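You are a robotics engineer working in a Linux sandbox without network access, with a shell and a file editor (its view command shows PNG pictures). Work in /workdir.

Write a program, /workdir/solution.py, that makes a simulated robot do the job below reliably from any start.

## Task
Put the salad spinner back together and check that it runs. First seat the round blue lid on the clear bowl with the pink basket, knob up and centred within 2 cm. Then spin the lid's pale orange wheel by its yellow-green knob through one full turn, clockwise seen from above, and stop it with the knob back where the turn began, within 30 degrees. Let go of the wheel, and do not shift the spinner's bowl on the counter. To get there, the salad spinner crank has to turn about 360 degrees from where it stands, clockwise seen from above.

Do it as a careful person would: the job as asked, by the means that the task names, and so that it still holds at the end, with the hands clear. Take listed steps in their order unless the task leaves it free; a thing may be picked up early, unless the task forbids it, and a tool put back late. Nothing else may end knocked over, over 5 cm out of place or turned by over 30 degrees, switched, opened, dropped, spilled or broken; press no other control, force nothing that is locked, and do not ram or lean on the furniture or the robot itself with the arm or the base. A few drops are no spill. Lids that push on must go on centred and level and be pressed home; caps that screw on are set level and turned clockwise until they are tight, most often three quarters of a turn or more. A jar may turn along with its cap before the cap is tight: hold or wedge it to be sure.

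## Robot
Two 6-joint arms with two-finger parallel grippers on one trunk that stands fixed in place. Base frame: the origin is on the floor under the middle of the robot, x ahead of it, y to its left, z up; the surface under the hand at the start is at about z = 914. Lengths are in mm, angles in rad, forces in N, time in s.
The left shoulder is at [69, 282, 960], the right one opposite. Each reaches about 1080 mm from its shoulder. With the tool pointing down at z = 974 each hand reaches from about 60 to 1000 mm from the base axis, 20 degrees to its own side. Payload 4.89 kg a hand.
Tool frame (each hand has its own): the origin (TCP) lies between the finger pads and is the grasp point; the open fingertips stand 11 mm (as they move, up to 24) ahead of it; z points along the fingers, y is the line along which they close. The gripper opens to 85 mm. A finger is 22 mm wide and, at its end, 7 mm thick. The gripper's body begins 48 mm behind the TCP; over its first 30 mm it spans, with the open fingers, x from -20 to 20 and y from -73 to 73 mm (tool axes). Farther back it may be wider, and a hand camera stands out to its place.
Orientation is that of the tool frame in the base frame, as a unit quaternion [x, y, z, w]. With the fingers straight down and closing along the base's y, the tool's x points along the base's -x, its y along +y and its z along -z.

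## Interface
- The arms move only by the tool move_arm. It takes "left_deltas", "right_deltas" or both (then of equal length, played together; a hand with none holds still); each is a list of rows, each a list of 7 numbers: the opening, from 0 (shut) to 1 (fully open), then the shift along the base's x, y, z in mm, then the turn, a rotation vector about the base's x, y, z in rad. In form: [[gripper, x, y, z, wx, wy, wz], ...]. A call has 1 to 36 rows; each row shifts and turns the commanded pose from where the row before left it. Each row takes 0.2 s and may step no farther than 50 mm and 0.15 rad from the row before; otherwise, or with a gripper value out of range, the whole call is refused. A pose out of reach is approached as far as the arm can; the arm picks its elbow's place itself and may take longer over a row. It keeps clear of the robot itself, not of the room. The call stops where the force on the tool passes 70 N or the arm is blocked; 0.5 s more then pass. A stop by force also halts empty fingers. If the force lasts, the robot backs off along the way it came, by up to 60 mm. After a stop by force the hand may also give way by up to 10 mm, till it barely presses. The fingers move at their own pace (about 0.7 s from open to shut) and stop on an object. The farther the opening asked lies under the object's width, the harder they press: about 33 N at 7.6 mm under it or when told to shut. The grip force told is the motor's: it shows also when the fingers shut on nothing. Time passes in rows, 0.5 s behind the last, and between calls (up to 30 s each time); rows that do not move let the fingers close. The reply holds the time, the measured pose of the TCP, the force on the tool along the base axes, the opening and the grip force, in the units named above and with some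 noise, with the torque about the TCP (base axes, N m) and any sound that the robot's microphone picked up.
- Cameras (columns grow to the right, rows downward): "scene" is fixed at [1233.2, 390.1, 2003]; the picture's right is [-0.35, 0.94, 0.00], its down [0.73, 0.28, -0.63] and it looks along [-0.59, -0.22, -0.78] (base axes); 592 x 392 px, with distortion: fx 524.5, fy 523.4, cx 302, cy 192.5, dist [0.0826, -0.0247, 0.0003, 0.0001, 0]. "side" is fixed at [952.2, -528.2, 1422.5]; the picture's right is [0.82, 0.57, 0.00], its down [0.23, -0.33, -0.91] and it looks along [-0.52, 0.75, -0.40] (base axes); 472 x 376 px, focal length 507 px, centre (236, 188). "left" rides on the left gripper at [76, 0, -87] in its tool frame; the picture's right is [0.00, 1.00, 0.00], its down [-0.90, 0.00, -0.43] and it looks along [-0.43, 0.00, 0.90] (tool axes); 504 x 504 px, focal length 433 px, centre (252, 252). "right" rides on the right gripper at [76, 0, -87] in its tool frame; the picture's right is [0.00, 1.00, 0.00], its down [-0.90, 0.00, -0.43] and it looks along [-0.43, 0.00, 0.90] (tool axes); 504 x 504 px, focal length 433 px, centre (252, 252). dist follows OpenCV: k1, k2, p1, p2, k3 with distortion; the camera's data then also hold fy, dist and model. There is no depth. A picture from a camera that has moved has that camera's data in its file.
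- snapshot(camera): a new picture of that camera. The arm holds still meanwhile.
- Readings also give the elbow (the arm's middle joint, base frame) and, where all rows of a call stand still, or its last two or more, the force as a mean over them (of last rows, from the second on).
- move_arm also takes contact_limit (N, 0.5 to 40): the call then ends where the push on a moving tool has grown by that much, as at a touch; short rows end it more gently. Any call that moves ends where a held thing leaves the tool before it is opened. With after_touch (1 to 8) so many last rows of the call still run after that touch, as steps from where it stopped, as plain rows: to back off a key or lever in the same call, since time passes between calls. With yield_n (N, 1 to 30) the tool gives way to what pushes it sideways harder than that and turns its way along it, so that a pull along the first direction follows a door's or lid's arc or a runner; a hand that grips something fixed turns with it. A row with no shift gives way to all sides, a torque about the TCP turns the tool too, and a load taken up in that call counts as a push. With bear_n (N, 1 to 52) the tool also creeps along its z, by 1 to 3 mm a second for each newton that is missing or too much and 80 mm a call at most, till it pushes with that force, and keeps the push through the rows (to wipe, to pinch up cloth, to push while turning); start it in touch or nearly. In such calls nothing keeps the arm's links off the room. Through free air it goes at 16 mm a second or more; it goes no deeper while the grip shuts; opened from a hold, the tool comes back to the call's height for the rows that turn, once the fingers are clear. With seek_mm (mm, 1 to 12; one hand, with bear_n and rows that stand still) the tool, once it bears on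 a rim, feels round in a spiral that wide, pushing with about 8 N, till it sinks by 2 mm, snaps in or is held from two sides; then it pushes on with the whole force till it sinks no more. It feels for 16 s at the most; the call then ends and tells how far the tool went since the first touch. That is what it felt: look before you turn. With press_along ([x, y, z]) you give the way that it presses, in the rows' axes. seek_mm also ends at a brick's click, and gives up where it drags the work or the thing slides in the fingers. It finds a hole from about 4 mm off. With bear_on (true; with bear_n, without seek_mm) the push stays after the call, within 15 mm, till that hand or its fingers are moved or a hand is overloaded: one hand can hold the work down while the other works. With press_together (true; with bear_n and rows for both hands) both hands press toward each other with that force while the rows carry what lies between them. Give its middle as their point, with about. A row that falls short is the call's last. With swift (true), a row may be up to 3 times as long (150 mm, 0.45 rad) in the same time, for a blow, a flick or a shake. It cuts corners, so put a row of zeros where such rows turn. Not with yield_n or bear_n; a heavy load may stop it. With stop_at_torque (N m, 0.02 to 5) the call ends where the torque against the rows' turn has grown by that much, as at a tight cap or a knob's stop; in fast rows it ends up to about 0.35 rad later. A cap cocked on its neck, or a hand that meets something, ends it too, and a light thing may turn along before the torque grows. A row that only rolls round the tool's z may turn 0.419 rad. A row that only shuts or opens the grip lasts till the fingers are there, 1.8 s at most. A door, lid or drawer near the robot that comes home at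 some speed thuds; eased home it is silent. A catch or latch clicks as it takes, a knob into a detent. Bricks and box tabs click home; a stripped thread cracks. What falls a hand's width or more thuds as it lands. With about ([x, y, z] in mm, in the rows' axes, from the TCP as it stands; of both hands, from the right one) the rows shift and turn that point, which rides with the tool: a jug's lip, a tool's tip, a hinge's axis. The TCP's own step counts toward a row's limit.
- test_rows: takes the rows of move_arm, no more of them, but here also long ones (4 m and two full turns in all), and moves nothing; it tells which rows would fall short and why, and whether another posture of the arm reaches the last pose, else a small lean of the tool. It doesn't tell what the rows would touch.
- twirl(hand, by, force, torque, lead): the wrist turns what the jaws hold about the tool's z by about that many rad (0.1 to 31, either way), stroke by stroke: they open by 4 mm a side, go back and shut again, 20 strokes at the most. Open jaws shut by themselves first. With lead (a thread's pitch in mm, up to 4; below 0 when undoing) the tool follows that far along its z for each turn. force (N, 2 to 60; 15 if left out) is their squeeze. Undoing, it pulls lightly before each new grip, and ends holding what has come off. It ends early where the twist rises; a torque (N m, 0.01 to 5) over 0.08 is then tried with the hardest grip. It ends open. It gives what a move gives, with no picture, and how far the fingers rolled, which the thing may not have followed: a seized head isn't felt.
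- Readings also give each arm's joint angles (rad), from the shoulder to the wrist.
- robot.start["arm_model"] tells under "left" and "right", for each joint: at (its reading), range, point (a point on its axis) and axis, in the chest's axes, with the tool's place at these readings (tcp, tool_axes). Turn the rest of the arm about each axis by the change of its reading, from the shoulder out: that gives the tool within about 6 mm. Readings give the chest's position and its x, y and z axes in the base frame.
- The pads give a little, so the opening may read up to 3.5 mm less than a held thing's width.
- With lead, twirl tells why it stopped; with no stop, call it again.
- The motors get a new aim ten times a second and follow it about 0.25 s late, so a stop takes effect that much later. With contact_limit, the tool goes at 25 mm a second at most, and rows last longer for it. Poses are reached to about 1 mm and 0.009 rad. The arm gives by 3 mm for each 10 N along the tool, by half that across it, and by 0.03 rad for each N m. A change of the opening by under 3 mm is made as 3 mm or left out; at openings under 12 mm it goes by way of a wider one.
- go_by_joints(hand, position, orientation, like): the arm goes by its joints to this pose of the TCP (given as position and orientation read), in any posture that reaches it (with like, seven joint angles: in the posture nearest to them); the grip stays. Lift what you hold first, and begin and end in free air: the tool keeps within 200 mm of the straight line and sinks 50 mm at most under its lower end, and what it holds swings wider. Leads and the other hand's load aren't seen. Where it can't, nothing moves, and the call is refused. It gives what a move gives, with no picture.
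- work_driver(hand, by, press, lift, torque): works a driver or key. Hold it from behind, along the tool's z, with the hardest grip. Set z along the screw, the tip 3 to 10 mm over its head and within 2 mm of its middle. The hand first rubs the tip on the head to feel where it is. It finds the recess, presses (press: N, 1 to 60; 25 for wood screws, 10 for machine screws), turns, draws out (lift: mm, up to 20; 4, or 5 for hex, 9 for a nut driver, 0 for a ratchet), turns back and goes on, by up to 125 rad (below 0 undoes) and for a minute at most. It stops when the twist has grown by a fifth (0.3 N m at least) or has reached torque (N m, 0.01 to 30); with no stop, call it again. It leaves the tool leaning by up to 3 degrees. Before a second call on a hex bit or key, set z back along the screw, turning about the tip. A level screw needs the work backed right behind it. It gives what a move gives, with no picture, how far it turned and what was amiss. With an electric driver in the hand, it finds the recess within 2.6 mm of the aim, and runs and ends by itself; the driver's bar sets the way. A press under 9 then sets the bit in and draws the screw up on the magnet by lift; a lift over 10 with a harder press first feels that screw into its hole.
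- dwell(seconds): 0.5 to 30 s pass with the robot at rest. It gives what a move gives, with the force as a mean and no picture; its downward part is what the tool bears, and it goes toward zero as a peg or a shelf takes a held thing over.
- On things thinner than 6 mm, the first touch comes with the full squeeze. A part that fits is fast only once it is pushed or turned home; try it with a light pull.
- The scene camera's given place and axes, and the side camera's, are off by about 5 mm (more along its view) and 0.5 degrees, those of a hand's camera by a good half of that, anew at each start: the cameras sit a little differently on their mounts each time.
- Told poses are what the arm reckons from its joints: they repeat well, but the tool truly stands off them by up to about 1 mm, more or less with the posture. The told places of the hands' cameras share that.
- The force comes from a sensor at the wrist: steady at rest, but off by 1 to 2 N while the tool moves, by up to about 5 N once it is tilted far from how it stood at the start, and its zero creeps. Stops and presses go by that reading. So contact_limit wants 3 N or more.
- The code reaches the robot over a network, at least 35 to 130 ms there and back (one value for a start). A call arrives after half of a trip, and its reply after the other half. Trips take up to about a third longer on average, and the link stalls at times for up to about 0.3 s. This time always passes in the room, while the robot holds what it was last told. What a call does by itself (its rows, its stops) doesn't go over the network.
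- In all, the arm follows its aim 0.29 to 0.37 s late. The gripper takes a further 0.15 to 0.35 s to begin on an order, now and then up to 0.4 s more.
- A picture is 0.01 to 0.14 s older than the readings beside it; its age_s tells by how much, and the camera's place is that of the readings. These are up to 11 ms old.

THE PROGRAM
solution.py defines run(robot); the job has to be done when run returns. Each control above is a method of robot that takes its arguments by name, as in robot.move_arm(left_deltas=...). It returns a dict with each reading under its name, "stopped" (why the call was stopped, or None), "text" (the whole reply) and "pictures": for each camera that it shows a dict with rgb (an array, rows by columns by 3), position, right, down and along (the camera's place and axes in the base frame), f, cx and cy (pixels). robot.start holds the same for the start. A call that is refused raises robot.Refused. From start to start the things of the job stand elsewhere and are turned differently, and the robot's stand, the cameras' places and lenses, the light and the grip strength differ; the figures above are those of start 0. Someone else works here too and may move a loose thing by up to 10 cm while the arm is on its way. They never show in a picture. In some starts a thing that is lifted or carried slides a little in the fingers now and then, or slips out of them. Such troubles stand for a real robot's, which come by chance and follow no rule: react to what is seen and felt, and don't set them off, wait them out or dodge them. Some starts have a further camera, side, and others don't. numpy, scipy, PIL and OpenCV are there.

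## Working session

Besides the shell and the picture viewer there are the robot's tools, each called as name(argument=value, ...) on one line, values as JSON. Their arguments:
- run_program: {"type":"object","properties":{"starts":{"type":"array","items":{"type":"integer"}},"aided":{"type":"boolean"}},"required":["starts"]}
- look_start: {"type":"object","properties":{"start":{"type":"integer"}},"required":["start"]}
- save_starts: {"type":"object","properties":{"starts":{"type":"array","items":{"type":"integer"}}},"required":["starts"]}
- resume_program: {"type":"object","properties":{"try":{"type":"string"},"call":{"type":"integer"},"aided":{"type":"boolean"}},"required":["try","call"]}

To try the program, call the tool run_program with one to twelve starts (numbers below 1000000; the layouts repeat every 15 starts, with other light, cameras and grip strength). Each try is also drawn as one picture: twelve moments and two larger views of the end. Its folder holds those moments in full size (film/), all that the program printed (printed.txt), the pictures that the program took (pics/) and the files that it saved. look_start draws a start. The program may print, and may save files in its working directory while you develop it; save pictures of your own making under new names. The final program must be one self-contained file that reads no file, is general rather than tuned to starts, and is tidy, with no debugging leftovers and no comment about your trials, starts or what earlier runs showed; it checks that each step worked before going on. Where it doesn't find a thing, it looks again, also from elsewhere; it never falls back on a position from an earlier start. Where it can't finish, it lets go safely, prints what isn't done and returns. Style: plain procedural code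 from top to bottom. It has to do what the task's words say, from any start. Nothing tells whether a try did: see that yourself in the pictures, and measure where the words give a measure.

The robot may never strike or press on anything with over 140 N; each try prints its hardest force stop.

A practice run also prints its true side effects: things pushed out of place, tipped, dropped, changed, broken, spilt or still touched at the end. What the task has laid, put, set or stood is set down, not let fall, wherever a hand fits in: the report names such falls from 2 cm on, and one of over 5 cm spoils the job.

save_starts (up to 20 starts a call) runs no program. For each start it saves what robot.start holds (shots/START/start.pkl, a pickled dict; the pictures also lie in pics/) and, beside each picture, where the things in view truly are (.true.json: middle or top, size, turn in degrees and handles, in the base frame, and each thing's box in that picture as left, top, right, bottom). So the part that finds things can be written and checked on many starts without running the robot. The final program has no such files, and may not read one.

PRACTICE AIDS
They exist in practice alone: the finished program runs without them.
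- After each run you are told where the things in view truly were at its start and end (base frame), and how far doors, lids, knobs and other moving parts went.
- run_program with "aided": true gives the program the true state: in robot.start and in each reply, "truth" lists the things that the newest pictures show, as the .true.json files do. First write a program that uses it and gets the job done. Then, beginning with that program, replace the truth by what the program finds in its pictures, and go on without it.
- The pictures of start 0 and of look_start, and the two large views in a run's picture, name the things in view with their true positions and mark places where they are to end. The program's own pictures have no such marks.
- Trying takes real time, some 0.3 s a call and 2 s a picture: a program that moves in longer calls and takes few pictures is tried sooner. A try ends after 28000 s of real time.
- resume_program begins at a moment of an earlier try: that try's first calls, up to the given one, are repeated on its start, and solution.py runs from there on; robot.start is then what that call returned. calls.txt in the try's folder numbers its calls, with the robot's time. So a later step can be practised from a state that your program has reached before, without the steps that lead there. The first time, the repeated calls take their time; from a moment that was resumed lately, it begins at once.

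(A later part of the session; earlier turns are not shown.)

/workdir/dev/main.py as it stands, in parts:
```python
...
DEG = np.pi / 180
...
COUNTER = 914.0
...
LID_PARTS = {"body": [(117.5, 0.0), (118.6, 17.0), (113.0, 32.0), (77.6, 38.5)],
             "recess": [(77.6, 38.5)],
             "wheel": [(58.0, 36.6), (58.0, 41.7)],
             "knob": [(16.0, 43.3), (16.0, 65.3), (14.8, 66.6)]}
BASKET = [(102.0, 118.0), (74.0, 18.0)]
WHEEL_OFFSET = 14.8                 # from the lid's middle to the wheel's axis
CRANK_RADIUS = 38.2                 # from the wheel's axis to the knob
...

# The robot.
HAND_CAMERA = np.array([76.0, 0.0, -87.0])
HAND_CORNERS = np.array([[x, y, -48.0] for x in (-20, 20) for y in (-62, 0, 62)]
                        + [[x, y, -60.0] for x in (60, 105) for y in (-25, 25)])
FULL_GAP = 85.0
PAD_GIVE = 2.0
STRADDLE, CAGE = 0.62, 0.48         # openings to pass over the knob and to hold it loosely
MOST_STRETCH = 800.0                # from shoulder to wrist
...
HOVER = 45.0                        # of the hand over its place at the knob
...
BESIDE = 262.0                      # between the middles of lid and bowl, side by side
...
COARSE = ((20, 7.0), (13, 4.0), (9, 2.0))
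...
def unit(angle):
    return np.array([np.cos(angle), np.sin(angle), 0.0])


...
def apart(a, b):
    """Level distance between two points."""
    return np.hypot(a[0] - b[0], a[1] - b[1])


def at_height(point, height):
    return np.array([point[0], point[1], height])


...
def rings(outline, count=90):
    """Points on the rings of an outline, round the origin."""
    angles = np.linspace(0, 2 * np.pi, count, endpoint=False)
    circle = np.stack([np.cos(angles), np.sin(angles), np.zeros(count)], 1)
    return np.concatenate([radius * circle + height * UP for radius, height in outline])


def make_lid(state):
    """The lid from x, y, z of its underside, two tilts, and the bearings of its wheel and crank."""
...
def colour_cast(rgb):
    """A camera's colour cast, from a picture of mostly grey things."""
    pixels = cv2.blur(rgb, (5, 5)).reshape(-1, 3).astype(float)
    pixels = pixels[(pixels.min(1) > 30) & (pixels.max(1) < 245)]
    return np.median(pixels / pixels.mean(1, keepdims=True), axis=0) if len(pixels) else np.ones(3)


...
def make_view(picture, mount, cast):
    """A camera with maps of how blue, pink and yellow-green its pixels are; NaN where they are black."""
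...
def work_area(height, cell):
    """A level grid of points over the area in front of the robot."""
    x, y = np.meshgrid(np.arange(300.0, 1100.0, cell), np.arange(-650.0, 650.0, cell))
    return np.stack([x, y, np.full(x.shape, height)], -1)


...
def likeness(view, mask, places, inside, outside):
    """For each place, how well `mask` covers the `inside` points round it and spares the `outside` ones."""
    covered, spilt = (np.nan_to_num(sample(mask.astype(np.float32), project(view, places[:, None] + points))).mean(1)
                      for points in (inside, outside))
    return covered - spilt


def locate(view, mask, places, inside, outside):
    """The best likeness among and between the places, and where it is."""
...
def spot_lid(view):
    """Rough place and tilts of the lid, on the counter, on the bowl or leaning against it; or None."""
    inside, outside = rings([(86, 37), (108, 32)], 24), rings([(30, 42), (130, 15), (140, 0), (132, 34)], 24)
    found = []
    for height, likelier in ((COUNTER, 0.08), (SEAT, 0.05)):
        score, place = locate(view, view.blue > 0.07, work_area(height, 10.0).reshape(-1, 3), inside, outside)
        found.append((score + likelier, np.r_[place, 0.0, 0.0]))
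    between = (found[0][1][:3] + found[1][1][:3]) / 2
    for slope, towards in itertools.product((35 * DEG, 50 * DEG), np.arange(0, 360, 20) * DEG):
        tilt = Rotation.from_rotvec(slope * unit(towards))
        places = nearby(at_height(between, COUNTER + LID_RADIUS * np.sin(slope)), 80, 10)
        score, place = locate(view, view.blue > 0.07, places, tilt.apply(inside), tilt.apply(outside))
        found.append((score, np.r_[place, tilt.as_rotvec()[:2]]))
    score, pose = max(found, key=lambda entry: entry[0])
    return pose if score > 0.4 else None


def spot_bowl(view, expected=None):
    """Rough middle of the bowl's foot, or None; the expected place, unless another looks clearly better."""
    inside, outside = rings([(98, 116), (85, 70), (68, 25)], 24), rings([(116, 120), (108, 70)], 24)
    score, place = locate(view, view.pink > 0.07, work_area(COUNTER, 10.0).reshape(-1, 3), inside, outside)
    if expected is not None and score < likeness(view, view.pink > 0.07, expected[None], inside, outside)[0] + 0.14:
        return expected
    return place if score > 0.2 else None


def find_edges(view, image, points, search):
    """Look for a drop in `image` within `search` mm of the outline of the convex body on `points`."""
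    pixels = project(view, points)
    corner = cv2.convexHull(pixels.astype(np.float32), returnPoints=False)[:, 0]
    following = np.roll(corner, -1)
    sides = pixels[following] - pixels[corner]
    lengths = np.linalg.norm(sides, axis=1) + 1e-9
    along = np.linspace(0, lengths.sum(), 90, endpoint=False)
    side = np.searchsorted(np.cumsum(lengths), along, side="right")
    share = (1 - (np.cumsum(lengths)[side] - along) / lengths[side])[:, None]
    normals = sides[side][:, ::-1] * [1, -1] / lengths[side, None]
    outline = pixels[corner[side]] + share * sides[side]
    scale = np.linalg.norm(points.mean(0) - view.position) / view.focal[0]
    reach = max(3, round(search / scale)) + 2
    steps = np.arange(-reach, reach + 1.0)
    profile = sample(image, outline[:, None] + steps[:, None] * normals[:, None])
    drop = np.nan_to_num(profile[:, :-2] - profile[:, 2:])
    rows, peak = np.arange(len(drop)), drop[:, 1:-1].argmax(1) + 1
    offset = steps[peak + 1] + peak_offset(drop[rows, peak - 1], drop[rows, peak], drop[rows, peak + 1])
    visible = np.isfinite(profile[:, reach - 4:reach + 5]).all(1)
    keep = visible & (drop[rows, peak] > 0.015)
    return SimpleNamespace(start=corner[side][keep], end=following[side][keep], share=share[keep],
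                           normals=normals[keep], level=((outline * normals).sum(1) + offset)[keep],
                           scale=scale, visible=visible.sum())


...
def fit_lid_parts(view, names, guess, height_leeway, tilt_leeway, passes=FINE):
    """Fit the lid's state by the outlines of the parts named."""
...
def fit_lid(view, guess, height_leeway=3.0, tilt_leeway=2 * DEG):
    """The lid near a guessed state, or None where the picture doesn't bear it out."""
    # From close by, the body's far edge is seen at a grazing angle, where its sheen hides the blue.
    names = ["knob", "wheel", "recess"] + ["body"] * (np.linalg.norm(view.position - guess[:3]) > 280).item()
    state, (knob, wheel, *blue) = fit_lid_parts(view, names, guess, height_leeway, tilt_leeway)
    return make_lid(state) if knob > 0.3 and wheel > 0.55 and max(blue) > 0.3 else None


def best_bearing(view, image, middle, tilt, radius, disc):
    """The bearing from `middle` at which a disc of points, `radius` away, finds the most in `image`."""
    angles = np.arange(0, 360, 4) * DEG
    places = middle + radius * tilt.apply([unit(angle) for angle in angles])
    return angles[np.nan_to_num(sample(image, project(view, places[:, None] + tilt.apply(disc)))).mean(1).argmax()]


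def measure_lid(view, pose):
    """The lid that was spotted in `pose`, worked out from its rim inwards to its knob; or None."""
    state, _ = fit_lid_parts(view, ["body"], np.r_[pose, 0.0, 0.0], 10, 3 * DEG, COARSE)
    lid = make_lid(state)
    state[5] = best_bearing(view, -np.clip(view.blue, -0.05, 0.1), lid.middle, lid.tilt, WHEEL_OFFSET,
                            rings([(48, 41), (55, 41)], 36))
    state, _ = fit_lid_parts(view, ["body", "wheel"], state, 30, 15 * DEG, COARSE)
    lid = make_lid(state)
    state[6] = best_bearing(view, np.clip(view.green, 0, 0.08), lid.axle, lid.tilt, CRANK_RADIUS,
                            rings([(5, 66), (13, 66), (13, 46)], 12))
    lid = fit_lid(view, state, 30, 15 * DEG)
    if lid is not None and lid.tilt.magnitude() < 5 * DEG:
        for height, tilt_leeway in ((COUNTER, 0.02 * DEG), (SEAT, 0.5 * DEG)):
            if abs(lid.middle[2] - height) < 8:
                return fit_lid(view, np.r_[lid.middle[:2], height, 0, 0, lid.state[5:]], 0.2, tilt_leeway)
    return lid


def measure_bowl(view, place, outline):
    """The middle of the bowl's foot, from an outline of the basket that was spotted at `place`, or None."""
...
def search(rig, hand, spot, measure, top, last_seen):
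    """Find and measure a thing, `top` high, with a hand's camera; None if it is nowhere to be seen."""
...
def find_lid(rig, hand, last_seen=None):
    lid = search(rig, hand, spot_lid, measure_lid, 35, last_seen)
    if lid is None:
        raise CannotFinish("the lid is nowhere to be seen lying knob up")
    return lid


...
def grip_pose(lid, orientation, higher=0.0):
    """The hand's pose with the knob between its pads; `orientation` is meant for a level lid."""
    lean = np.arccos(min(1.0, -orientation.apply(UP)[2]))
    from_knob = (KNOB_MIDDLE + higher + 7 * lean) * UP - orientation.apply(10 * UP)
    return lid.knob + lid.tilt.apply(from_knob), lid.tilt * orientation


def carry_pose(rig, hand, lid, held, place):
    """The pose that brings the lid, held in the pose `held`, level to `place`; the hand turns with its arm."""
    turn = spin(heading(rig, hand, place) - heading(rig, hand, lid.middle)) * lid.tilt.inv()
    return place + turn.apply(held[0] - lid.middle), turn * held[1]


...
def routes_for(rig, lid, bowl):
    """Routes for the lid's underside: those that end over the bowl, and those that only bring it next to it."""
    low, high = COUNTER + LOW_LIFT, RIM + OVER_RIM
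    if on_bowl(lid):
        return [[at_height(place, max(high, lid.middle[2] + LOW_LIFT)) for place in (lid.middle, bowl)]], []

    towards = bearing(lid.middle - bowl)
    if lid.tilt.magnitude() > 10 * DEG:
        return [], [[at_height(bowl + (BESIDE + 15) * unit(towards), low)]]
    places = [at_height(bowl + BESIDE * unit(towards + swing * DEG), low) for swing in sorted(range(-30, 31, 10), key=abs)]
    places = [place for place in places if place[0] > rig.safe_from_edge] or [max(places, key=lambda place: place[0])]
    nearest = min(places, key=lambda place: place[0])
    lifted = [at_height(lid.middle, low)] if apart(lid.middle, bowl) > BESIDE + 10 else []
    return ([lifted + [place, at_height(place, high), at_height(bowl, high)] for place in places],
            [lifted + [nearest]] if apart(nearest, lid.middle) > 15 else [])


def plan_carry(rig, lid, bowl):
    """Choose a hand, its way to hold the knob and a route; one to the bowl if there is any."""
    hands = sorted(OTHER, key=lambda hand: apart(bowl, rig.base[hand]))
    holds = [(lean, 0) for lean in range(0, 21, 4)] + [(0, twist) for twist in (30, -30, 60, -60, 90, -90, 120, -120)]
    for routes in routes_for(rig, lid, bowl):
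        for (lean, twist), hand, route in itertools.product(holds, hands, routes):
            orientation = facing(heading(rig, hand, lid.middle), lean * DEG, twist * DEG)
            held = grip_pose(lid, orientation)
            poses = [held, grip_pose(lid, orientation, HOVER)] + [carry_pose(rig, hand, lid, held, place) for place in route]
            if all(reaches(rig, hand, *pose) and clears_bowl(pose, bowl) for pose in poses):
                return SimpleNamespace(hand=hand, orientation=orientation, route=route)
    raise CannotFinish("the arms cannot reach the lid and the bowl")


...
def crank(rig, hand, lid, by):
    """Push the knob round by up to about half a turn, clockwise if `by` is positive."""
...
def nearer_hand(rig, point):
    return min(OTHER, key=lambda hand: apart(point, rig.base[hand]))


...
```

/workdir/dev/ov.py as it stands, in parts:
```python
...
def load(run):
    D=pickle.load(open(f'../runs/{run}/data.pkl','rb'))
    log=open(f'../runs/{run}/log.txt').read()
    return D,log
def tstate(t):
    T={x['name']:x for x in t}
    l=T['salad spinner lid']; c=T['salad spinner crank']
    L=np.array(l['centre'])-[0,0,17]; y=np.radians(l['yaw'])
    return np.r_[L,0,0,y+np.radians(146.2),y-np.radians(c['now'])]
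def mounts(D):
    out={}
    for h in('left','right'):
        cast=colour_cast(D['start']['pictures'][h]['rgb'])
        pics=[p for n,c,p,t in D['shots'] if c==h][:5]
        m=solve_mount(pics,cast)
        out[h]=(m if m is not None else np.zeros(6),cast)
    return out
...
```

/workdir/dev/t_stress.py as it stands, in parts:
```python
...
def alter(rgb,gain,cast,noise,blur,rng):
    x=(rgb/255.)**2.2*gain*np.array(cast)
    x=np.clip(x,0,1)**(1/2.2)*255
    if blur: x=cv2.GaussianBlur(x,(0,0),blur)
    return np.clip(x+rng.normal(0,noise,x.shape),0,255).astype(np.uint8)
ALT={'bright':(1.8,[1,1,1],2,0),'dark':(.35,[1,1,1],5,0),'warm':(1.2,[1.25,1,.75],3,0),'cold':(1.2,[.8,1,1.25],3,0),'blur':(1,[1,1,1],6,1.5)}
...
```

```bash
cd /workdir/dev; cp main.py main_v2.py; python3 - <<'E'
s=open('main.py').read()
old=s[s.index('def best_bearing'):s.index('    lid = fit_lid(view, state, 30, 15 * DEG)\n    if lid is not None and lid.tilt')]
new='''def best_bearing(view, image, middle, tilt, radius, name):
    """The bearing from `middle` at which the part named, `radius` away, has the most edges along its outline."""
    angles = np.arange(0, 360, 5) * DEG
    points = tilt.apply(rings(LID_PARTS[name]))
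    support = [find_edges(view, image, middle + radius * tilt.apply(unit(angle)) + points, 3).support for angle in angles]
    return angles[np.argmax(support + np.roll(support, 1) + np.roll(support, -1))]


def measure_lid(view, pose):
    """The lid that was spotted in `pose`, worked out from its rim inwards to its knob; or None."""
    state, _ = fit_lid_parts(view, ["body"], np.r_[pose, 0.0, 0.0], 10, 3 * DEG, COARSE)
    lid = make_lid(state)
    state[5] = best_bearing(view, -view.blue, lid.middle, lid.tilt, WHEEL_OFFSET, "wheel")
    state, _ = fit_lid_parts(view, ["body", "wheel"], state, 30, 15 * DEG, COARSE)
    lid = make_lid(state)
    state[6] = best_bearing(view, view.green, lid.axle, lid.tilt, CRANK_RADIUS, "knob")
'''
s=s.replace(old,new)
s=s.replace("scale=scale, visible=visible.sum())","scale=scale, visible=visible.sum(), support=np.minimum(drop[rows, peak], 0.05)[keep].sum())")
s=s.replace('''    found = []
    for height, likelier''','''    blue = view.blue > 0.07 + max(0, np.nanmedian(view.blue))
    found = []
    for height, likelier''').replace("locate(view, view.blue > 0.07,","locate(view, blue,")
open('main.py','w').write(s)
E
cat > t_wide2.py <<'E'
import importlib, sys
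from t_stress import *
MOD=importlib.import_module(sys.argv[1])
ALT['none']=(1,[1,1,1],0,0); ALT['b1.4']=(1.4,[1,1,1],2,0)
def one(path):
    out=[]; rng=np.random.default_rng(1)
    run=os.path.basename(path)
    try: D,log=load(run)
    except Exception: return []
    if not os.path.exists(path+'/mounts.pkl'): pickle.dump(mounts(D),open(path+'/mounts.pkl','wb'))
    M=pickle.load(open(path+'/mounts.pkl','rb')); L=log.split('\n')
    wide=[int(re.search(r'#(\d+)',L[i-1]).group(1)) for i,l in enumerate(L) if 'spot_lid -> [' in l and ('snap left' in L[i-1] or 'snap right' in L[i-1]) and 'agreed' in L[i+1]]
    for name in sys.argv[2].split(','):
      a=ALT[name]
      for n,c,p,t in D['shots']:
        T={x['name']:x for x in t}
        if n not in wide or 'salad spinner crank' not in T: continue
        if name!='none' and n not in wide[:3]: continue
        v=MOD.make_view(dict(p,rgb=alter(p['rgb'],*a,rng)),M[c][0],colour_cast(alter(D['start']['pictures'][c]['rgb'],*a,rng)))
        ts=tstate(t); sp=MOD.spot_lid(v); lid=None if sp is None else MOD.measure_lid(v,sp)
        tilted=T['salad spinner lid']['tilt']>3
        e=99 if lid is None else (np.linalg.norm(lid.knob-make_lid(ts).knob) if not tilted else 0)
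        out.append((name,run,n,e))
    return out
if __name__=='__main__':
    R=[r for o in Pool(2).map(one,[p for pat in sys.argv[3:] for p in sorted(glob.glob('../runs/'+pat))],1) for r in o]
    for name in sys.argv[2].split(','):
        r=[x for x in R if x[0]==name]
        print(name,len(r),'med %.1f'%np.median([x[3] for x in r]),[(x[1],x[2],round(x[3])) for x in r if x[3]>4][:12])
E
nproc; ls ../runs | tr '\n' ' '; export OMP_NUM_THREADS=1; time python3 t_wide2.py main none,bright,warm '018_*' '017_*'
```

```text
2
002_start0 003_start0 004_start0 005_start0 006_start0 007_start0 008_start1 008_start13 008_start3 008_start9 012_start23 012_start24 012_start49 012_start61 012_start62 013_start0 014_start1 014_start12 014_start13 014_start24 014_start3 014_start9 015_start0 016_start5010 016_start5011 016_start5025 016_start5026 016_start5040 016_start5041 016_start5055 016_start5056 017_start6000 017_start6018 017_start6039 017_start6047 017_start6073 018_start10 018_start11 018_start12 018_start14 018_start2 018_start23 018_start4 018_start5 018_start6 018_start61 018_start7 018_start8 none 82 med 1.1 []
bright 51 med 1.1 []
warm 51 med 1.0 []
real	1m46.069s
user	3m5.742s
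sys	0m11.190s
```

```bash
cd /workdir/dev; export OMP_NUM_THREADS=1; time python3 t_wide2.py main none,dark,cold,blur,b1.4 '018_*' '012_*' '014_*' '016_start501*'
cat > t_bowl.py <<'E'
from t_stress import *
def one(path):
    out=[]; rng=np.random.default_rng(1)
    run=os.path.basename(path); D,log=load(run)
    if not os.path.exists(path+'/mounts.pkl'): pickle.dump(mounts(D),open(path+'/mounts.pkl','wb'))
    M=pickle.load(open(path+'/mounts.pkl','rb')); L=log.split('\n')
    bowl=[int(re.search(r'#(\d+)',L[i-3]).group(1)) for i,l in enumerate(L) if 'measure_bowl -> [' in l and 'snap' in L[i-3]][:1]
    for name,a in ALT.items():
      for n,c,p,t in D['shots']:
        if n not in bowl: continue
        T={x['name']:x for x in t}
        v=make_view(dict(p,rgb=alter(p['rgb'],*a,rng)),M[c][0],colour_cast(alter(D['start']['pictures'][c]['rgb'],*a,rng)))
        sp=spot_bowl(v); b=None if sp is None else measure_bowl(v,sp,BASKET[:1])
        tr=T['salad spinner']['centre']
        out.append((name,run,99 if sp is None else round(apart(sp,tr)),99 if b is None else round(apart(b,tr),1)))
    return out
if __name__=='__main__':
    R=[r for o in Pool(2).map(one,[p for pat in sys.argv[1:] for p in sorted(glob.glob('../runs/'+pat))]) for r in o]
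    for name in ALT: print(name,[x[2:] for x in R if x[0]==name])
E
python3 t_bowl.py '018_*' '014_*' | sed 's/np.float64//g'
```

```text
none 102 med 1.0 []
dark 56 med 1.1 []
cold 56 med 1.1 []
blur 56 med 1.1 []
b1.4 56 med 1.1 []
bright [(3, (0.4)), (4, (1.0)), (4, (0.6)), (2, (1.3)), (1, (0.4)), (1, (0.6)), (2, (0.3)), (2, (0.4)), (1, (1.0)), (4, (1.1)), (1, (0.3)), (44, 99), (3, (0.5)), (1, (0.7)), (2, (0.8)), (3, (0.7)), (4, (0.7)), (3, (0.4))]
dark [(3, (0.6)), (4, (0.9)), (4, (0.4)), (2, (1.3)), (3, (0.8)), (0, (0.5)), (2, (0.5)), (4, (0.2)), (3, (1.1)), (5, (1.0)), (2, (0.7)), (4, (0.3)), (4, (0.6)), (4, (0.3)), (2, (0.6)), (2, (0.7)), (4, (0.4)), (3, (0.3))]
warm [(3, (0.6)), (5, (1.0)), (4, (0.4)), (2, (1.3)), (1, (0.4)), (4, (0.5)), (4, (0.5)), (4, (0.3)), (3, (1.1)), (4, (0.9)), (1, (0.6)), (4, (0.4)), (3, (0.6)), (2, (0.4)), (2, (0.7)), (3, (0.8)), (4, (0.5)), (3, (0.6))]
cold [(1, (0.6)), (1, (1.0)), (2, (0.4)), (2, (1.3)), (1, (0.7)), (4, (0.5)), (1, (0.5)), (4, (0.2)), (3, (1.1)), (4, (1.0)), (2, (0.8)), (3, (0.3)), (4, (0.6)), (2, (0.3)), (1, (0.6)), (3, (0.8)), (4, (0.5)), (3, (0.4))]
blur [(3, (0.3)), (1, (0.8)), (3, (0.6)), (2, (0.9)), (3, (0.6)), (1, (0.7)), (2, (0.2)), (5, (0.5)), (3, (0.9)), (4, (1.1)), (5, (0.4)), (4, (0.6)), (3, (0.7)), (5, (0.4)), (4, (0.9)), (4, (0.6)), (4, (0.5)), (3, (0.5))]
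real	2m48.494s
user	5m7.882s
sys	0m18.676s
```

```bash
cd /workdir/dev; export OMP_NUM_THREADS=1; cat t_spot.py; cat t_moved.py | head -40; cat > t_b2.py <<'E'
from t_stress import *
ims=[]
for run,n0,name in [('018_start8',39,'bright'),('018_start5',42,'bright'),('018_start8',39,'dark'),('018_start11',39,'warm')]:
    D,log=load(run); M=pickle.load(open(f'../runs/{run}/mounts.pkl','rb')); rng=np.random.default_rng(1); a=ALT[name]
    n,c,p,t=[s for s in D['shots'] if s[0]==n0][0]
    rgb=alter(p['rgb'],*a,rng); cast=colour_cast(alter(D['start']['pictures'][c]['rgb'],*a,rng))
    v=make_view(dict(p,rgb=rgb),M[c][0],cast); print(np.nanmedian(v.pink))
    k=np.nan_to_num(v.pink); b=np.dstack([(k>.03)*255,(k>.05)*255,(k>.07)*255]).astype(np.uint8)
    ims.append(np.concatenate([cv2.resize(rgb,(330,330)),cv2.resize(b,(330,330))],0))
Image.fromarray(np.concatenate(ims,1)).save('ov.png')
E
python3 t_b2.py
```

```text
import pickle, json, glob
from main import *
from multiprocessing import Pool
np.set_printoptions(precision=0,suppress=True,linewidth=170)
def one(s):
    S=pickle.load(open(f'../shots/{s}/start.pkl','rb')); out=[]
    for c in('scene','side'):
        T={x['name']:x for x in json.load(open(glob.glob(f'../shots/{s}/pics/*{c}.true.json')[0]))['things']}
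        p=S['pictures'][c]; v=make_view(p,np.zeros(6),colour_cast(p['rgb']))
        l=spot_lid(v); b=spot_bowl(v)
        el=None if l is None or 'salad spinner lid' not in T else l[:3]+[0,0,17]-T['salad spinner lid']['centre']
        eb=None if b is None or 'salad spinner' not in T else b+[0,0,64]-T['salad spinner']['centre']
        if el is None or eb is None or np.abs(el).max()>30 or np.abs(eb).max()>30: out.append((s,c,el,eb))
    return out
if __name__=='__main__':
    for o in Pool(2).map(one,range(80)):
        for r in o: print(*r)
import pickle, glob, os
from ov import *
inside, outside = rings([(98, 116), (85, 70), (68, 25)], 24), rings([(116, 120), (108, 70)], 24)
for path in sorted(glob.glob('../runs/01[478]_*')):
    D,log=load(os.path.basename(path)); cast=colour_cast(D['start']['pictures']['scene']['rgb']); ref=None; o=[]; mv=[]
    for n,c,p,t in D['shots']:
        if c!='scene': continue
        v=make_view(p,np.zeros(6),cast)
        sc,pl=locate(v, v.pink > 0.07, work_area(COUNTER, 10.0).reshape(-1, 3), inside, outside)
        if ref is None: ref=pl; s0=sc
        o.append(sc-likeness(v,v.pink>.07,ref[None],inside,outside)[0])
        mv.append(sc-likeness(v,v.pink>.07,np.array([ref+50*unit(a) for a in np.arange(0,6.2,.5)]),inside,outside).max())
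    print(path[8:],'%.2f unmoved<=%.2f moved50>=%.2f'%(s0,max(o),np.median(mv)),end=' | ')
0.00012778566
-0.0009103757
-0.00028748193
-0.0021112387
```

View /workdir/dev/ov.png

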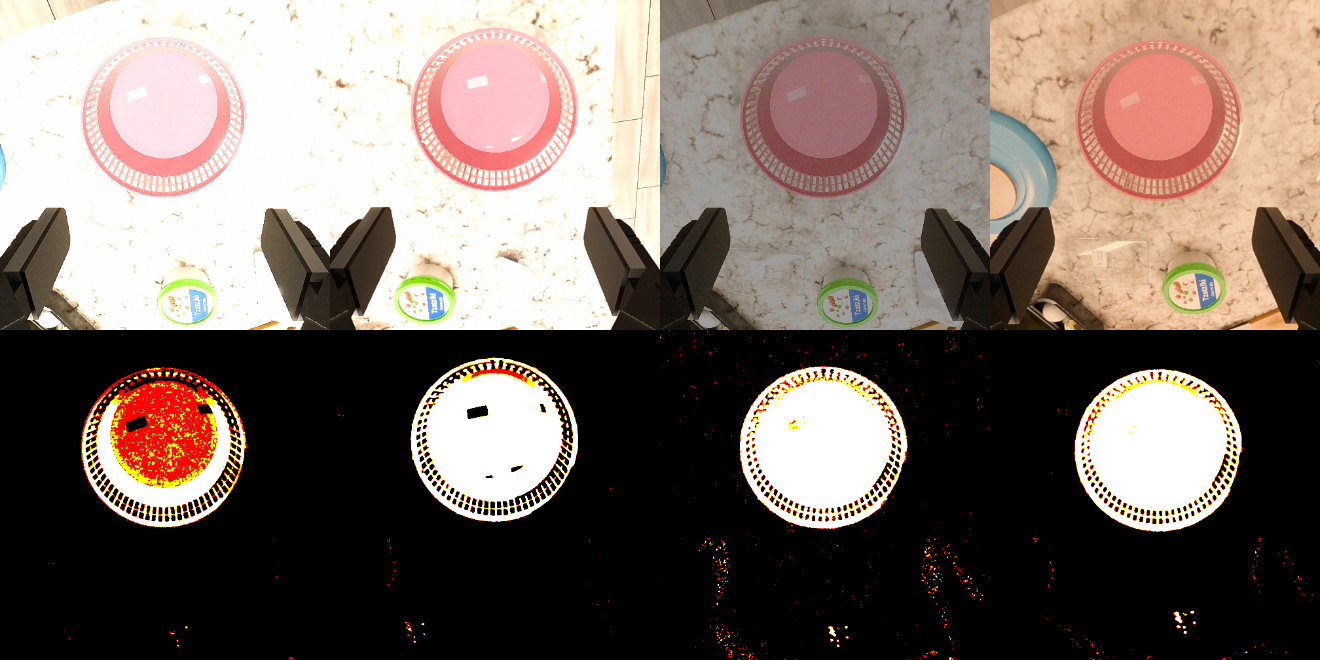

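```bash
cd /workdir/dev; export OMP_NUM_THREADS=1; echo before; python3 t_spot.py; python3 - <<'E'
s=open('main.py').read()
old=s[s.index('    score, place = locate(view, view.pink > 0.07'):s.index('        return expected\n')]
new='''    pink = view.pink > 0.04
    score, place = locate(view, pink, work_area(COUNTER, 10.0).reshape(-1, 3), inside, outside)
    if expected is not None and score < likeness(view, pink, expected[None], inside, outside)[0] + 0.14:
'''
s=s.replace(old,new)
open('main.py','w').write(s)
E
echo after; python3 t_spot.py; sed -i 's/0\.07/0.04/g; s/>\.07/>.04/g' t_moved.py; python3 t_moved.py; echo; python3 t_bowl.py '018_*' '014_*' | sed 's/np.float64//g' | head -2
```

```text
before
4 side [12. 33.  0.] [-1. -5.  0.]
5 scene [ 5. 32.  0.] [-25. -68.   0.]
7 side [-1.  4.  0.] [22. 33.  0.]
8 side [ 4. -2.  0.] [23. 36.  0.]
10 side [-11. -32.   0.] [-15. -18.   0.]
13 side [38. -1.  0.] [12. -4.  0.]
14 scene [ 0. 32.  0.] [-9. 11.  0.]
17 side [-3. -4.  0.] [ 8. 33.  0.]
22 side [8. 8. 0.] [26. 42.  0.]
23 side [-6.  3.  0.] [ 7. 33.  0.]
44 side [4. 2. 0.] [11. 32.  0.]
45 side [-6. -9.  0.] [ 7. 31.  0.]
48 side [ 18. -23.   0.] [ 36. -33.   0.]
56 side [ 31. -13.   0.] [-9.  9.  0.]
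59 side [-3. 11.  0.] [ 9. 39.  0.]
61 scene [-10.  18.   0.] [-21.  34.   0.]
63 side [  2. -11.   0.] [-33.  16.   0.]
70 side [-1. -1.  0.] [ 3. 34.  0.]
77 side [5. 3. 0.] [22. 31.  0.]
79 scene [ 1. -0.  0.] [-9. 30.  0.]
after
4 side [12. 33.  0.] [ 8. -6.  0.]
5 scene [ 5. 32.  0.] [ -7. -11.   0.]
10 side [-11. -32.   0.] [-11. -18.   0.]
13 side [38. -1.  0.] [12. -7.  0.]
14 scene [ 0. 32.  0.] [-5. 12.  0.]
17 side [-3. -4.  0.] [11. 34.  0.]
22 side [8. 8. 0.] [25. 45.  0.]
45 side [-6. -9.  0.] [ 7. 31.  0.]
48 side [ 18. -23.   0.] [ 38. -34.   0.]
51 side [-4. 12.  0.] [-13.  33.   0.]
56 side [ 31. -13.   0.] [-8.  7.  0.]
59 side [-3. 11.  0.] [ 7. 33.  0.]
63 side [  2. -11.   0.] [-30.  12.   0.]
66 side [-28.  -3.   0.] [-32.   4.   0.]
77 side [5. 3. 0.] [16. 33.  0.]
014_start1 0.75 unmoved<=0.01 moved50>=0.36 | 014_start12 0.66 unmoved<=0.00 moved50>=0.26 | 014_start13 0.51 unmoved<=0.03 moved50>=0.26 | 014_start24 0.56 unmoved<=0.01 moved50>=0.32 | 014_start3 0.62 unmoved<=0.01 moved50>=0.30 | 014_start9 0.72 unmoved<=0.02 moved50>=0.33 | 017_start6000 0.74 unmoved<=0.02 moved50>=0.36 | 017_start6018 0.64 unmoved<=0.03 moved50>=0.30 | 017_start6039 0.65 unmoved<=0.08 moved50>=0.31 | 017_start6047 0.58 unmoved<=0.01 moved50>=0.21 | 017_start6073 0.64 unmoved<=0.04 moved50>=0.25 | 018_start10 0.56 unmoved<=0.01 moved50>=0.29 | 018_start11 0.68 unmoved<=0.00 moved50>=0.30 | 018_start12 0.66 unmoved<=0.01 moved50>=0.26 | 018_start14 0.67 unmoved<=0.01 moved50>=0.27 | 018_start2 0.60 unmoved<=0.02 moved50>=0.36 | 018_start23 0.61 unmoved<=0.01 moved50>=0.28 | 018_start4 0.67 unmoved<=0.00 moved50>=0.28 | 018_start5 0.34 unmoved<=0.00 moved50>=0.10 | 018_start6 0.62 unmoved<=0.00 moved50>=0.34 | 018_start61 0.56 unmoved<=0.00 moved50>=0.31 | 018_start7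 0.66 unmoved<=0.02 moved50>=0.27 | 018_start8 0.76 unmoved<=0.02 moved50>=0.34 | 
bright [(3, (0.4)), (4, (1.0)), (5, (0.6)), (4, (1.3)), (3, (0.4)), (5, (0.7)), (3, (0.3)), (3, (0.4)), (3, (1.0)), (5, (1.1)), (2, (0.3)), (3, 99), (4, (0.5)), (4, (0.7)), (3, (0.8)), (5, (0.7)), (4, (0.7)), (3, (0.4))]
dark [(3, (0.6)), (3, (0.9)), (5, (0.4)), (2, (1.3)), (3, (0.8)), (5, (0.5)), (4, (0.5)), (4, (0.2)), (4, (1.1)), (4, (1.0)), (3, (0.7)), (4, (0.3)), (7, (0.6)), (5, (0.3)), (5, (0.6)), (3, (0.7)), (4, (0.4)), (5, (0.3))]
```

```bash
cd /workdir/dev; cat droptest.py | head -30; cat > knocktest.py <<'E'


# ---- development test: turn the wheel after the first seating, as a knock would
_seat = seat_lid
_knocked = [False]
def seat_lid(rig, lid, bowl, tolerance):
    lid, bowl = _seat(rig, lid, bowl, tolerance)
    if not _knocked[0]:
        _knocked[0] = True
        hand = nearer_hand(rig, bowl)
        crank(rig, hand, lid, (70 if int(bowl[0]) % 2 else -45) * DEG)
        lid = find_lid(rig, hand, lid.middle)
    return lid, bowl
E
cd ..; cat dev/main.py dev/knocktest.py dev/devlog.py > solution.py
```

```text
# ---- development: let the lid fall once, part way over the bowl
import os as _os
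_n = int(_os.getcwd().split("start")[-1])
_drop = [{0: 165, 1: 140, 2: 115, 3: 85, 4: 200}[(_n - 6000) // 15 % 5]] if 6000 <= _n < 7000 else []
_carry = carry
def carry(rig, hand, lid, place):
    way = place - lid.middle; way[2] = 0; L = np.linalg.norm(way)
    if _drop and on_bowl(lid) and L > 200:
        d = _drop.pop(); way /= L
        rows = [[0.0 if L - 25 * (i + 1) > d else 0.5, *(25 * way).tolist(), 0, 0, 0] for i in range(int((L - d) / 25) + 2)]
        rig.now = rig.robot.move_arm(**{hand + "_deltas": rows})
        rig.now = rig.robot.move_arm(**{hand + "_deltas": [[0.5, 0, 0, 20, 0, 0, 0], [0, 0, 0, 0, 0, 0, 0], [0, 0, 0, 0, 0, 0, 0]]})
        return None
    return _carry(rig, hand, lid, place)
```

run_program(starts=[7001,7003,7008], aided=true)

```text
start 7001: the program ran to its end; ended at 253 s after 166 calls; force stops 0; side effects: none; picture: runs/019_start7001/film.png
truly, at the start (base frame, mm): salad spinner lid middle [708.0, -149.0, 931.0], turned -165.0 degrees; salad spinner middle [704.0, 173.0, 978.0], turned -5.0 degrees; salad spinner crank middle [713.0, -156.0, 956.0], turned to 0.0 degrees (shut 0.0, open 360.0); salad spinner basket middle [704.0, 173.0, 969.0], turned to -0.0 degrees (shut 0.0, open 360.0)
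truly, at the end (base frame, mm): salad spinner lid middle [704.0, 173.0, 1056.0], turned -145.0 degrees; salad spinner middle [704.0, 173.0, 978.0], turned -5.0 degrees; salad spinner crank middle [711.0, 168.0, 1081.0], turned to 360.7 degrees (shut 0.0, open 360.0); gallon jar middle [772.0, -512.0, 1039.0], turned 0.0 degrees
truly, parts that move: salad spinner crank turns from 0 (shut) to 360 (open) degrees: 0 at the start, -50.2 to 360.7 on the way, 360.7 at the end; salad spinner basket turns from 0 (shut) to 360 (open) degrees: -0 at the start, -0.1 to 0.1 on the way, 0.1 at the end; oil drawer slides from 0 (shut) to 292 (open) mm: 0 at the start, 0 to 0 on the way, 0 at the end
Done: the lid sits 0.1 mm off the bowl's middle, and the wheel has turned 361 degrees clockwise.

start 7003: the program ran to its end; ended at 217 s after 143 calls; force stops 0; side effects: none; picture: runs/019_start7003/film.png
truly, at the start (base frame, mm): salad spinner lid middle [758.0, -154.0, 931.0], turned -112.0 degrees; salad spinner middle [737.0, 180.0, 978.0], turned -143.0 degrees; salad spinner crank middle [766.0, -155.0, 956.0], turned to 0.0 degrees (shut 0.0, open 360.0); salad spinner basket middle [737.0, 180.0, 969.0], turned to -0.0 degrees (shut 0.0, open 360.0); gallon jar lid middle [822.0, -512.0, 1158.0], turned 0.0 degrees; gallon jar middle [822.0, -512.0, 1039.0], turned 0.0 degrees
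truly, at the end (base frame, mm): salad spinner lid middle [737.0, 181.0, 1056.0], turned -93.0 degrees; salad spinner middle [737.0, 181.0, 978.0], turned -143.0 degrees; salad spinner crank middle [745.0, 183.0, 1082.0], turned to 359.5 degrees (shut 0.0, open 360.0); gallon jar lid middle [822.0, -512.0, 1158.0], turned 0.0 degrees
truly, parts that move: salad spinner crank turns from 0 (shut) to 360 (open) degrees: 0 at the start, -2.3 to 359.5 on the way, 359.5 at the end; salad spinner basket turns from 0 (shut) to 360 (open) degrees: -0 at the start, -0 to 0.2 on the way, 0.2 at the end; oil drawer slides from 0 (shut) to 292 (open) mm: 0 at the start, 0 to 0 on the way, 0 at the end; utensil top drawer slides from 0 (shut) to 292 (open) mm: 0 at the start, 0 to 0 on the way, 0 at the end
Done: the lid sits 0.7 mm off the bowl's middle, and the wheel has turned 362 degrees clockwise.

start 7008: the program ran to its end; ended at 207 s after 143 calls; force stops 0; side effects: none; picture: runs/019_start7008/film.png
truly, at the start (base frame, mm): salad spinner lid middle [688.0, -137.0, 931.0], turned -167.0 degrees; salad spinner middle [777.0, 142.0, 978.0], turned 1.0 degrees; salad spinner crank middle [692.0, -144.0, 956.0], turned to 0.0 degrees (shut 0.0, open 360.0); gallon jar middle [822.0, -562.0, 1039.0], turned 0.0 degrees
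truly, at the end (base frame, mm): salad spinner lid middle [777.0, 142.0, 1057.0], turned -147.0 degrees; salad spinner middle [778.0, 142.0, 978.0], turned 1.0 degrees; salad spinner crank middle [783.0, 137.0, 1082.0], turned to 363.1 degrees (shut 0.0, open 360.0)
truly, parts that move: salad spinner crank turns from 0 (shut) to 360 (open) degrees: 0 at the start, -2.1 to 363.1 on the way, 363.1 at the end; salad spinner basket turns from 0 (shut) to 360 (open) degrees: -0 at the start, -0 to 0.1 on the way, 0.1 at the end; oil drawer slides from 0 (shut) to 292 (open) mm: 0 at the start, 0 to 0 on the way, 0 at the end; utensil top drawer slides from 0 (shut) to 292 (open) mm: 0 at the start, 0 to 0 on the way, 0 at the end
Done: the lid sits 0.6 mm off the bowl's middle, and the wheel has turned 363 degrees clockwise.
```

```bash
cd /workdir/dev; python3 - <<'E'
s=open('main.py').read()
def rep(a,b):
    global s
    assert s.count(a)==1,a
    s=s.replace(a,b)
rep("PAD_GIVE = 2.0\n","PAD_GIVE = 2.0                      # of a pad that pushes the knob along\n")
rep("HAND_CAMERA = np.array([76.0, 0.0, -87.0])\n","HAND_CAMERA = np.array([76.0, 0.0, -87.0])\n")
rep("# The robot.\n","# The robot. Places on the hand are in the tool frame.\n")
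rep('''    support = [find_edges(view, image, middle + radius * tilt.apply(unit(angle)) + points, 3).support for angle in angles]
''','''    places = middle + radius * tilt.apply([unit(angle) for angle in angles])
    support = np.array([find_edges(view, image, place + points, 3).support for place in places])
''')
rep('''    places = [at_height(bowl + BESIDE * unit(towards + swing * DEG), low) for swing in sorted(range(-30, 31, 10), key=abs)]
    places = [place for place in places if place[0] > rig.safe_from_edge] or [max(places, key=lambda place: place[0])]
''','''    swings = sorted(range(-30, 31, 10), key=abs)
    places = [at_height(bowl + BESIDE * unit(towards + swing * DEG), low) for swing in swings]
    places = [place for place in places if place[0] > rig.safe_from_edge] or [max(places, key=lambda place: place[0])]
''')
rep('''            poses = [held, grip_pose(lid, orientation, HOVER)] + [carry_pose(rig, hand, lid, held, place) for place in route]
''','''            poses = [held, grip_pose(lid, orientation, HOVER)]
            poses += [carry_pose(rig, hand, lid, held, place) for place in route]
''')
rep('''    holds = [(lean, 0) for lean in range(0, 21, 4)] + [(0, twist) for twist in (30, -30, 60, -60, 90, -90, 120, -120)]
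''','''    holds = [(lean, 0) for lean in range(0, 21, 4)]
    holds += [(0, twist) for twist in (30, -30, 60, -60, 90, -90, 120, -120)]
''')
open('main.py','w').write(s)
E
awk 'length>120{print FILENAME": "FNR": "length}' main.py; python3 -m pyflakes main.py 2>&1 | head; python3 - <<'E'
import re,ast
s=open('/workdir/dev/main.py').read(); t=ast.parse(s)
names=[n.name for n in t.body if isinstance(n,(ast.FunctionDef,ast.ClassDef))]
for n in t.body:
    if isinstance(n,ast.Assign):
        for g in n.targets: names+= [x.id for x in ast.walk(g) if isinstance(x,ast.Name)]
print([n for n in names if len(re.findall(r'\b'+n+r'\b',s))<2])
E
grep -n '#' main.py | grep -v -- '-----' | cut -c1-150 | tail -22; grep -n "open(\|print(\|truth" main.py
```

```text
python3.13: No module named pyflakes
['run']
20:# The spinner. Outlines are rings of (radius, height over the thing's underside).
23:SEAT = RIM - 2.0                    # underside of the seated lid
30:WHEEL_OFFSET = 14.8                 # from the lid's middle to the wheel's axis
31:CRANK_RADIUS = 38.2                 # from the wheel's axis to the knob
32:KNOB_MIDDLE = 55.5                  # height at which the pads meet the knob
35:# The robot. Places on the hand are in the tool frame.
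40:PAD_GIVE = 2.0                      # of a pad that pushes the knob along
41:STRADDLE, CAGE = 0.62, 0.48         # openings to pass over the knob and to hold it loosely
42:MOST_STRETCH = 800.0                # from shoulder to wrist
43:MOST_TWIST = 150 * DEG              # of the wrist, either way
45:# Clearances.
46:HOVER = 45.0                        # of the hand over its place at the knob
47:LOW_LIFT = 15.0                     # of the carried lid over the counter
48:OVER_RIM = 25.0                     # of the carried lid over the bowl
49:BESIDE = 262.0                      # between the middles of lid and bowl, side by side
50:CLOSE_FIT, ROUGH_FIT = 4.0, 12.0    # how far off the bowl's middle the lid should be, and may be
52:# Passes of an outline fit: how far from the outline edges are sought, and how closely they should lie on it.
332:    # From close by, the body's far edge is seen at a grazing angle, where its sheen hides the blue.
694:    # The fingers close along the knob's path; they are alike, so the wrist's range can be centred on the stroke.
702:    # The hand runs ahead of the knob by the play between the fingers, and goes back by it at the end.
768:    # The turn begins where the wheel stood; if it was knocked round on the way, it is put back first.
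772:    print(f"Done: the lid sits {apart(lid.middle, bowl):.1f} mm off the bowl's middle, "
790:        print(f"Not finished: {rig.undone}; {reason}.")
```

```bash
cd /workdir; cp dev/main.py solution.py; python3 -c "import solution"; rm -rf __pycache__
```

```text
(no output)
```

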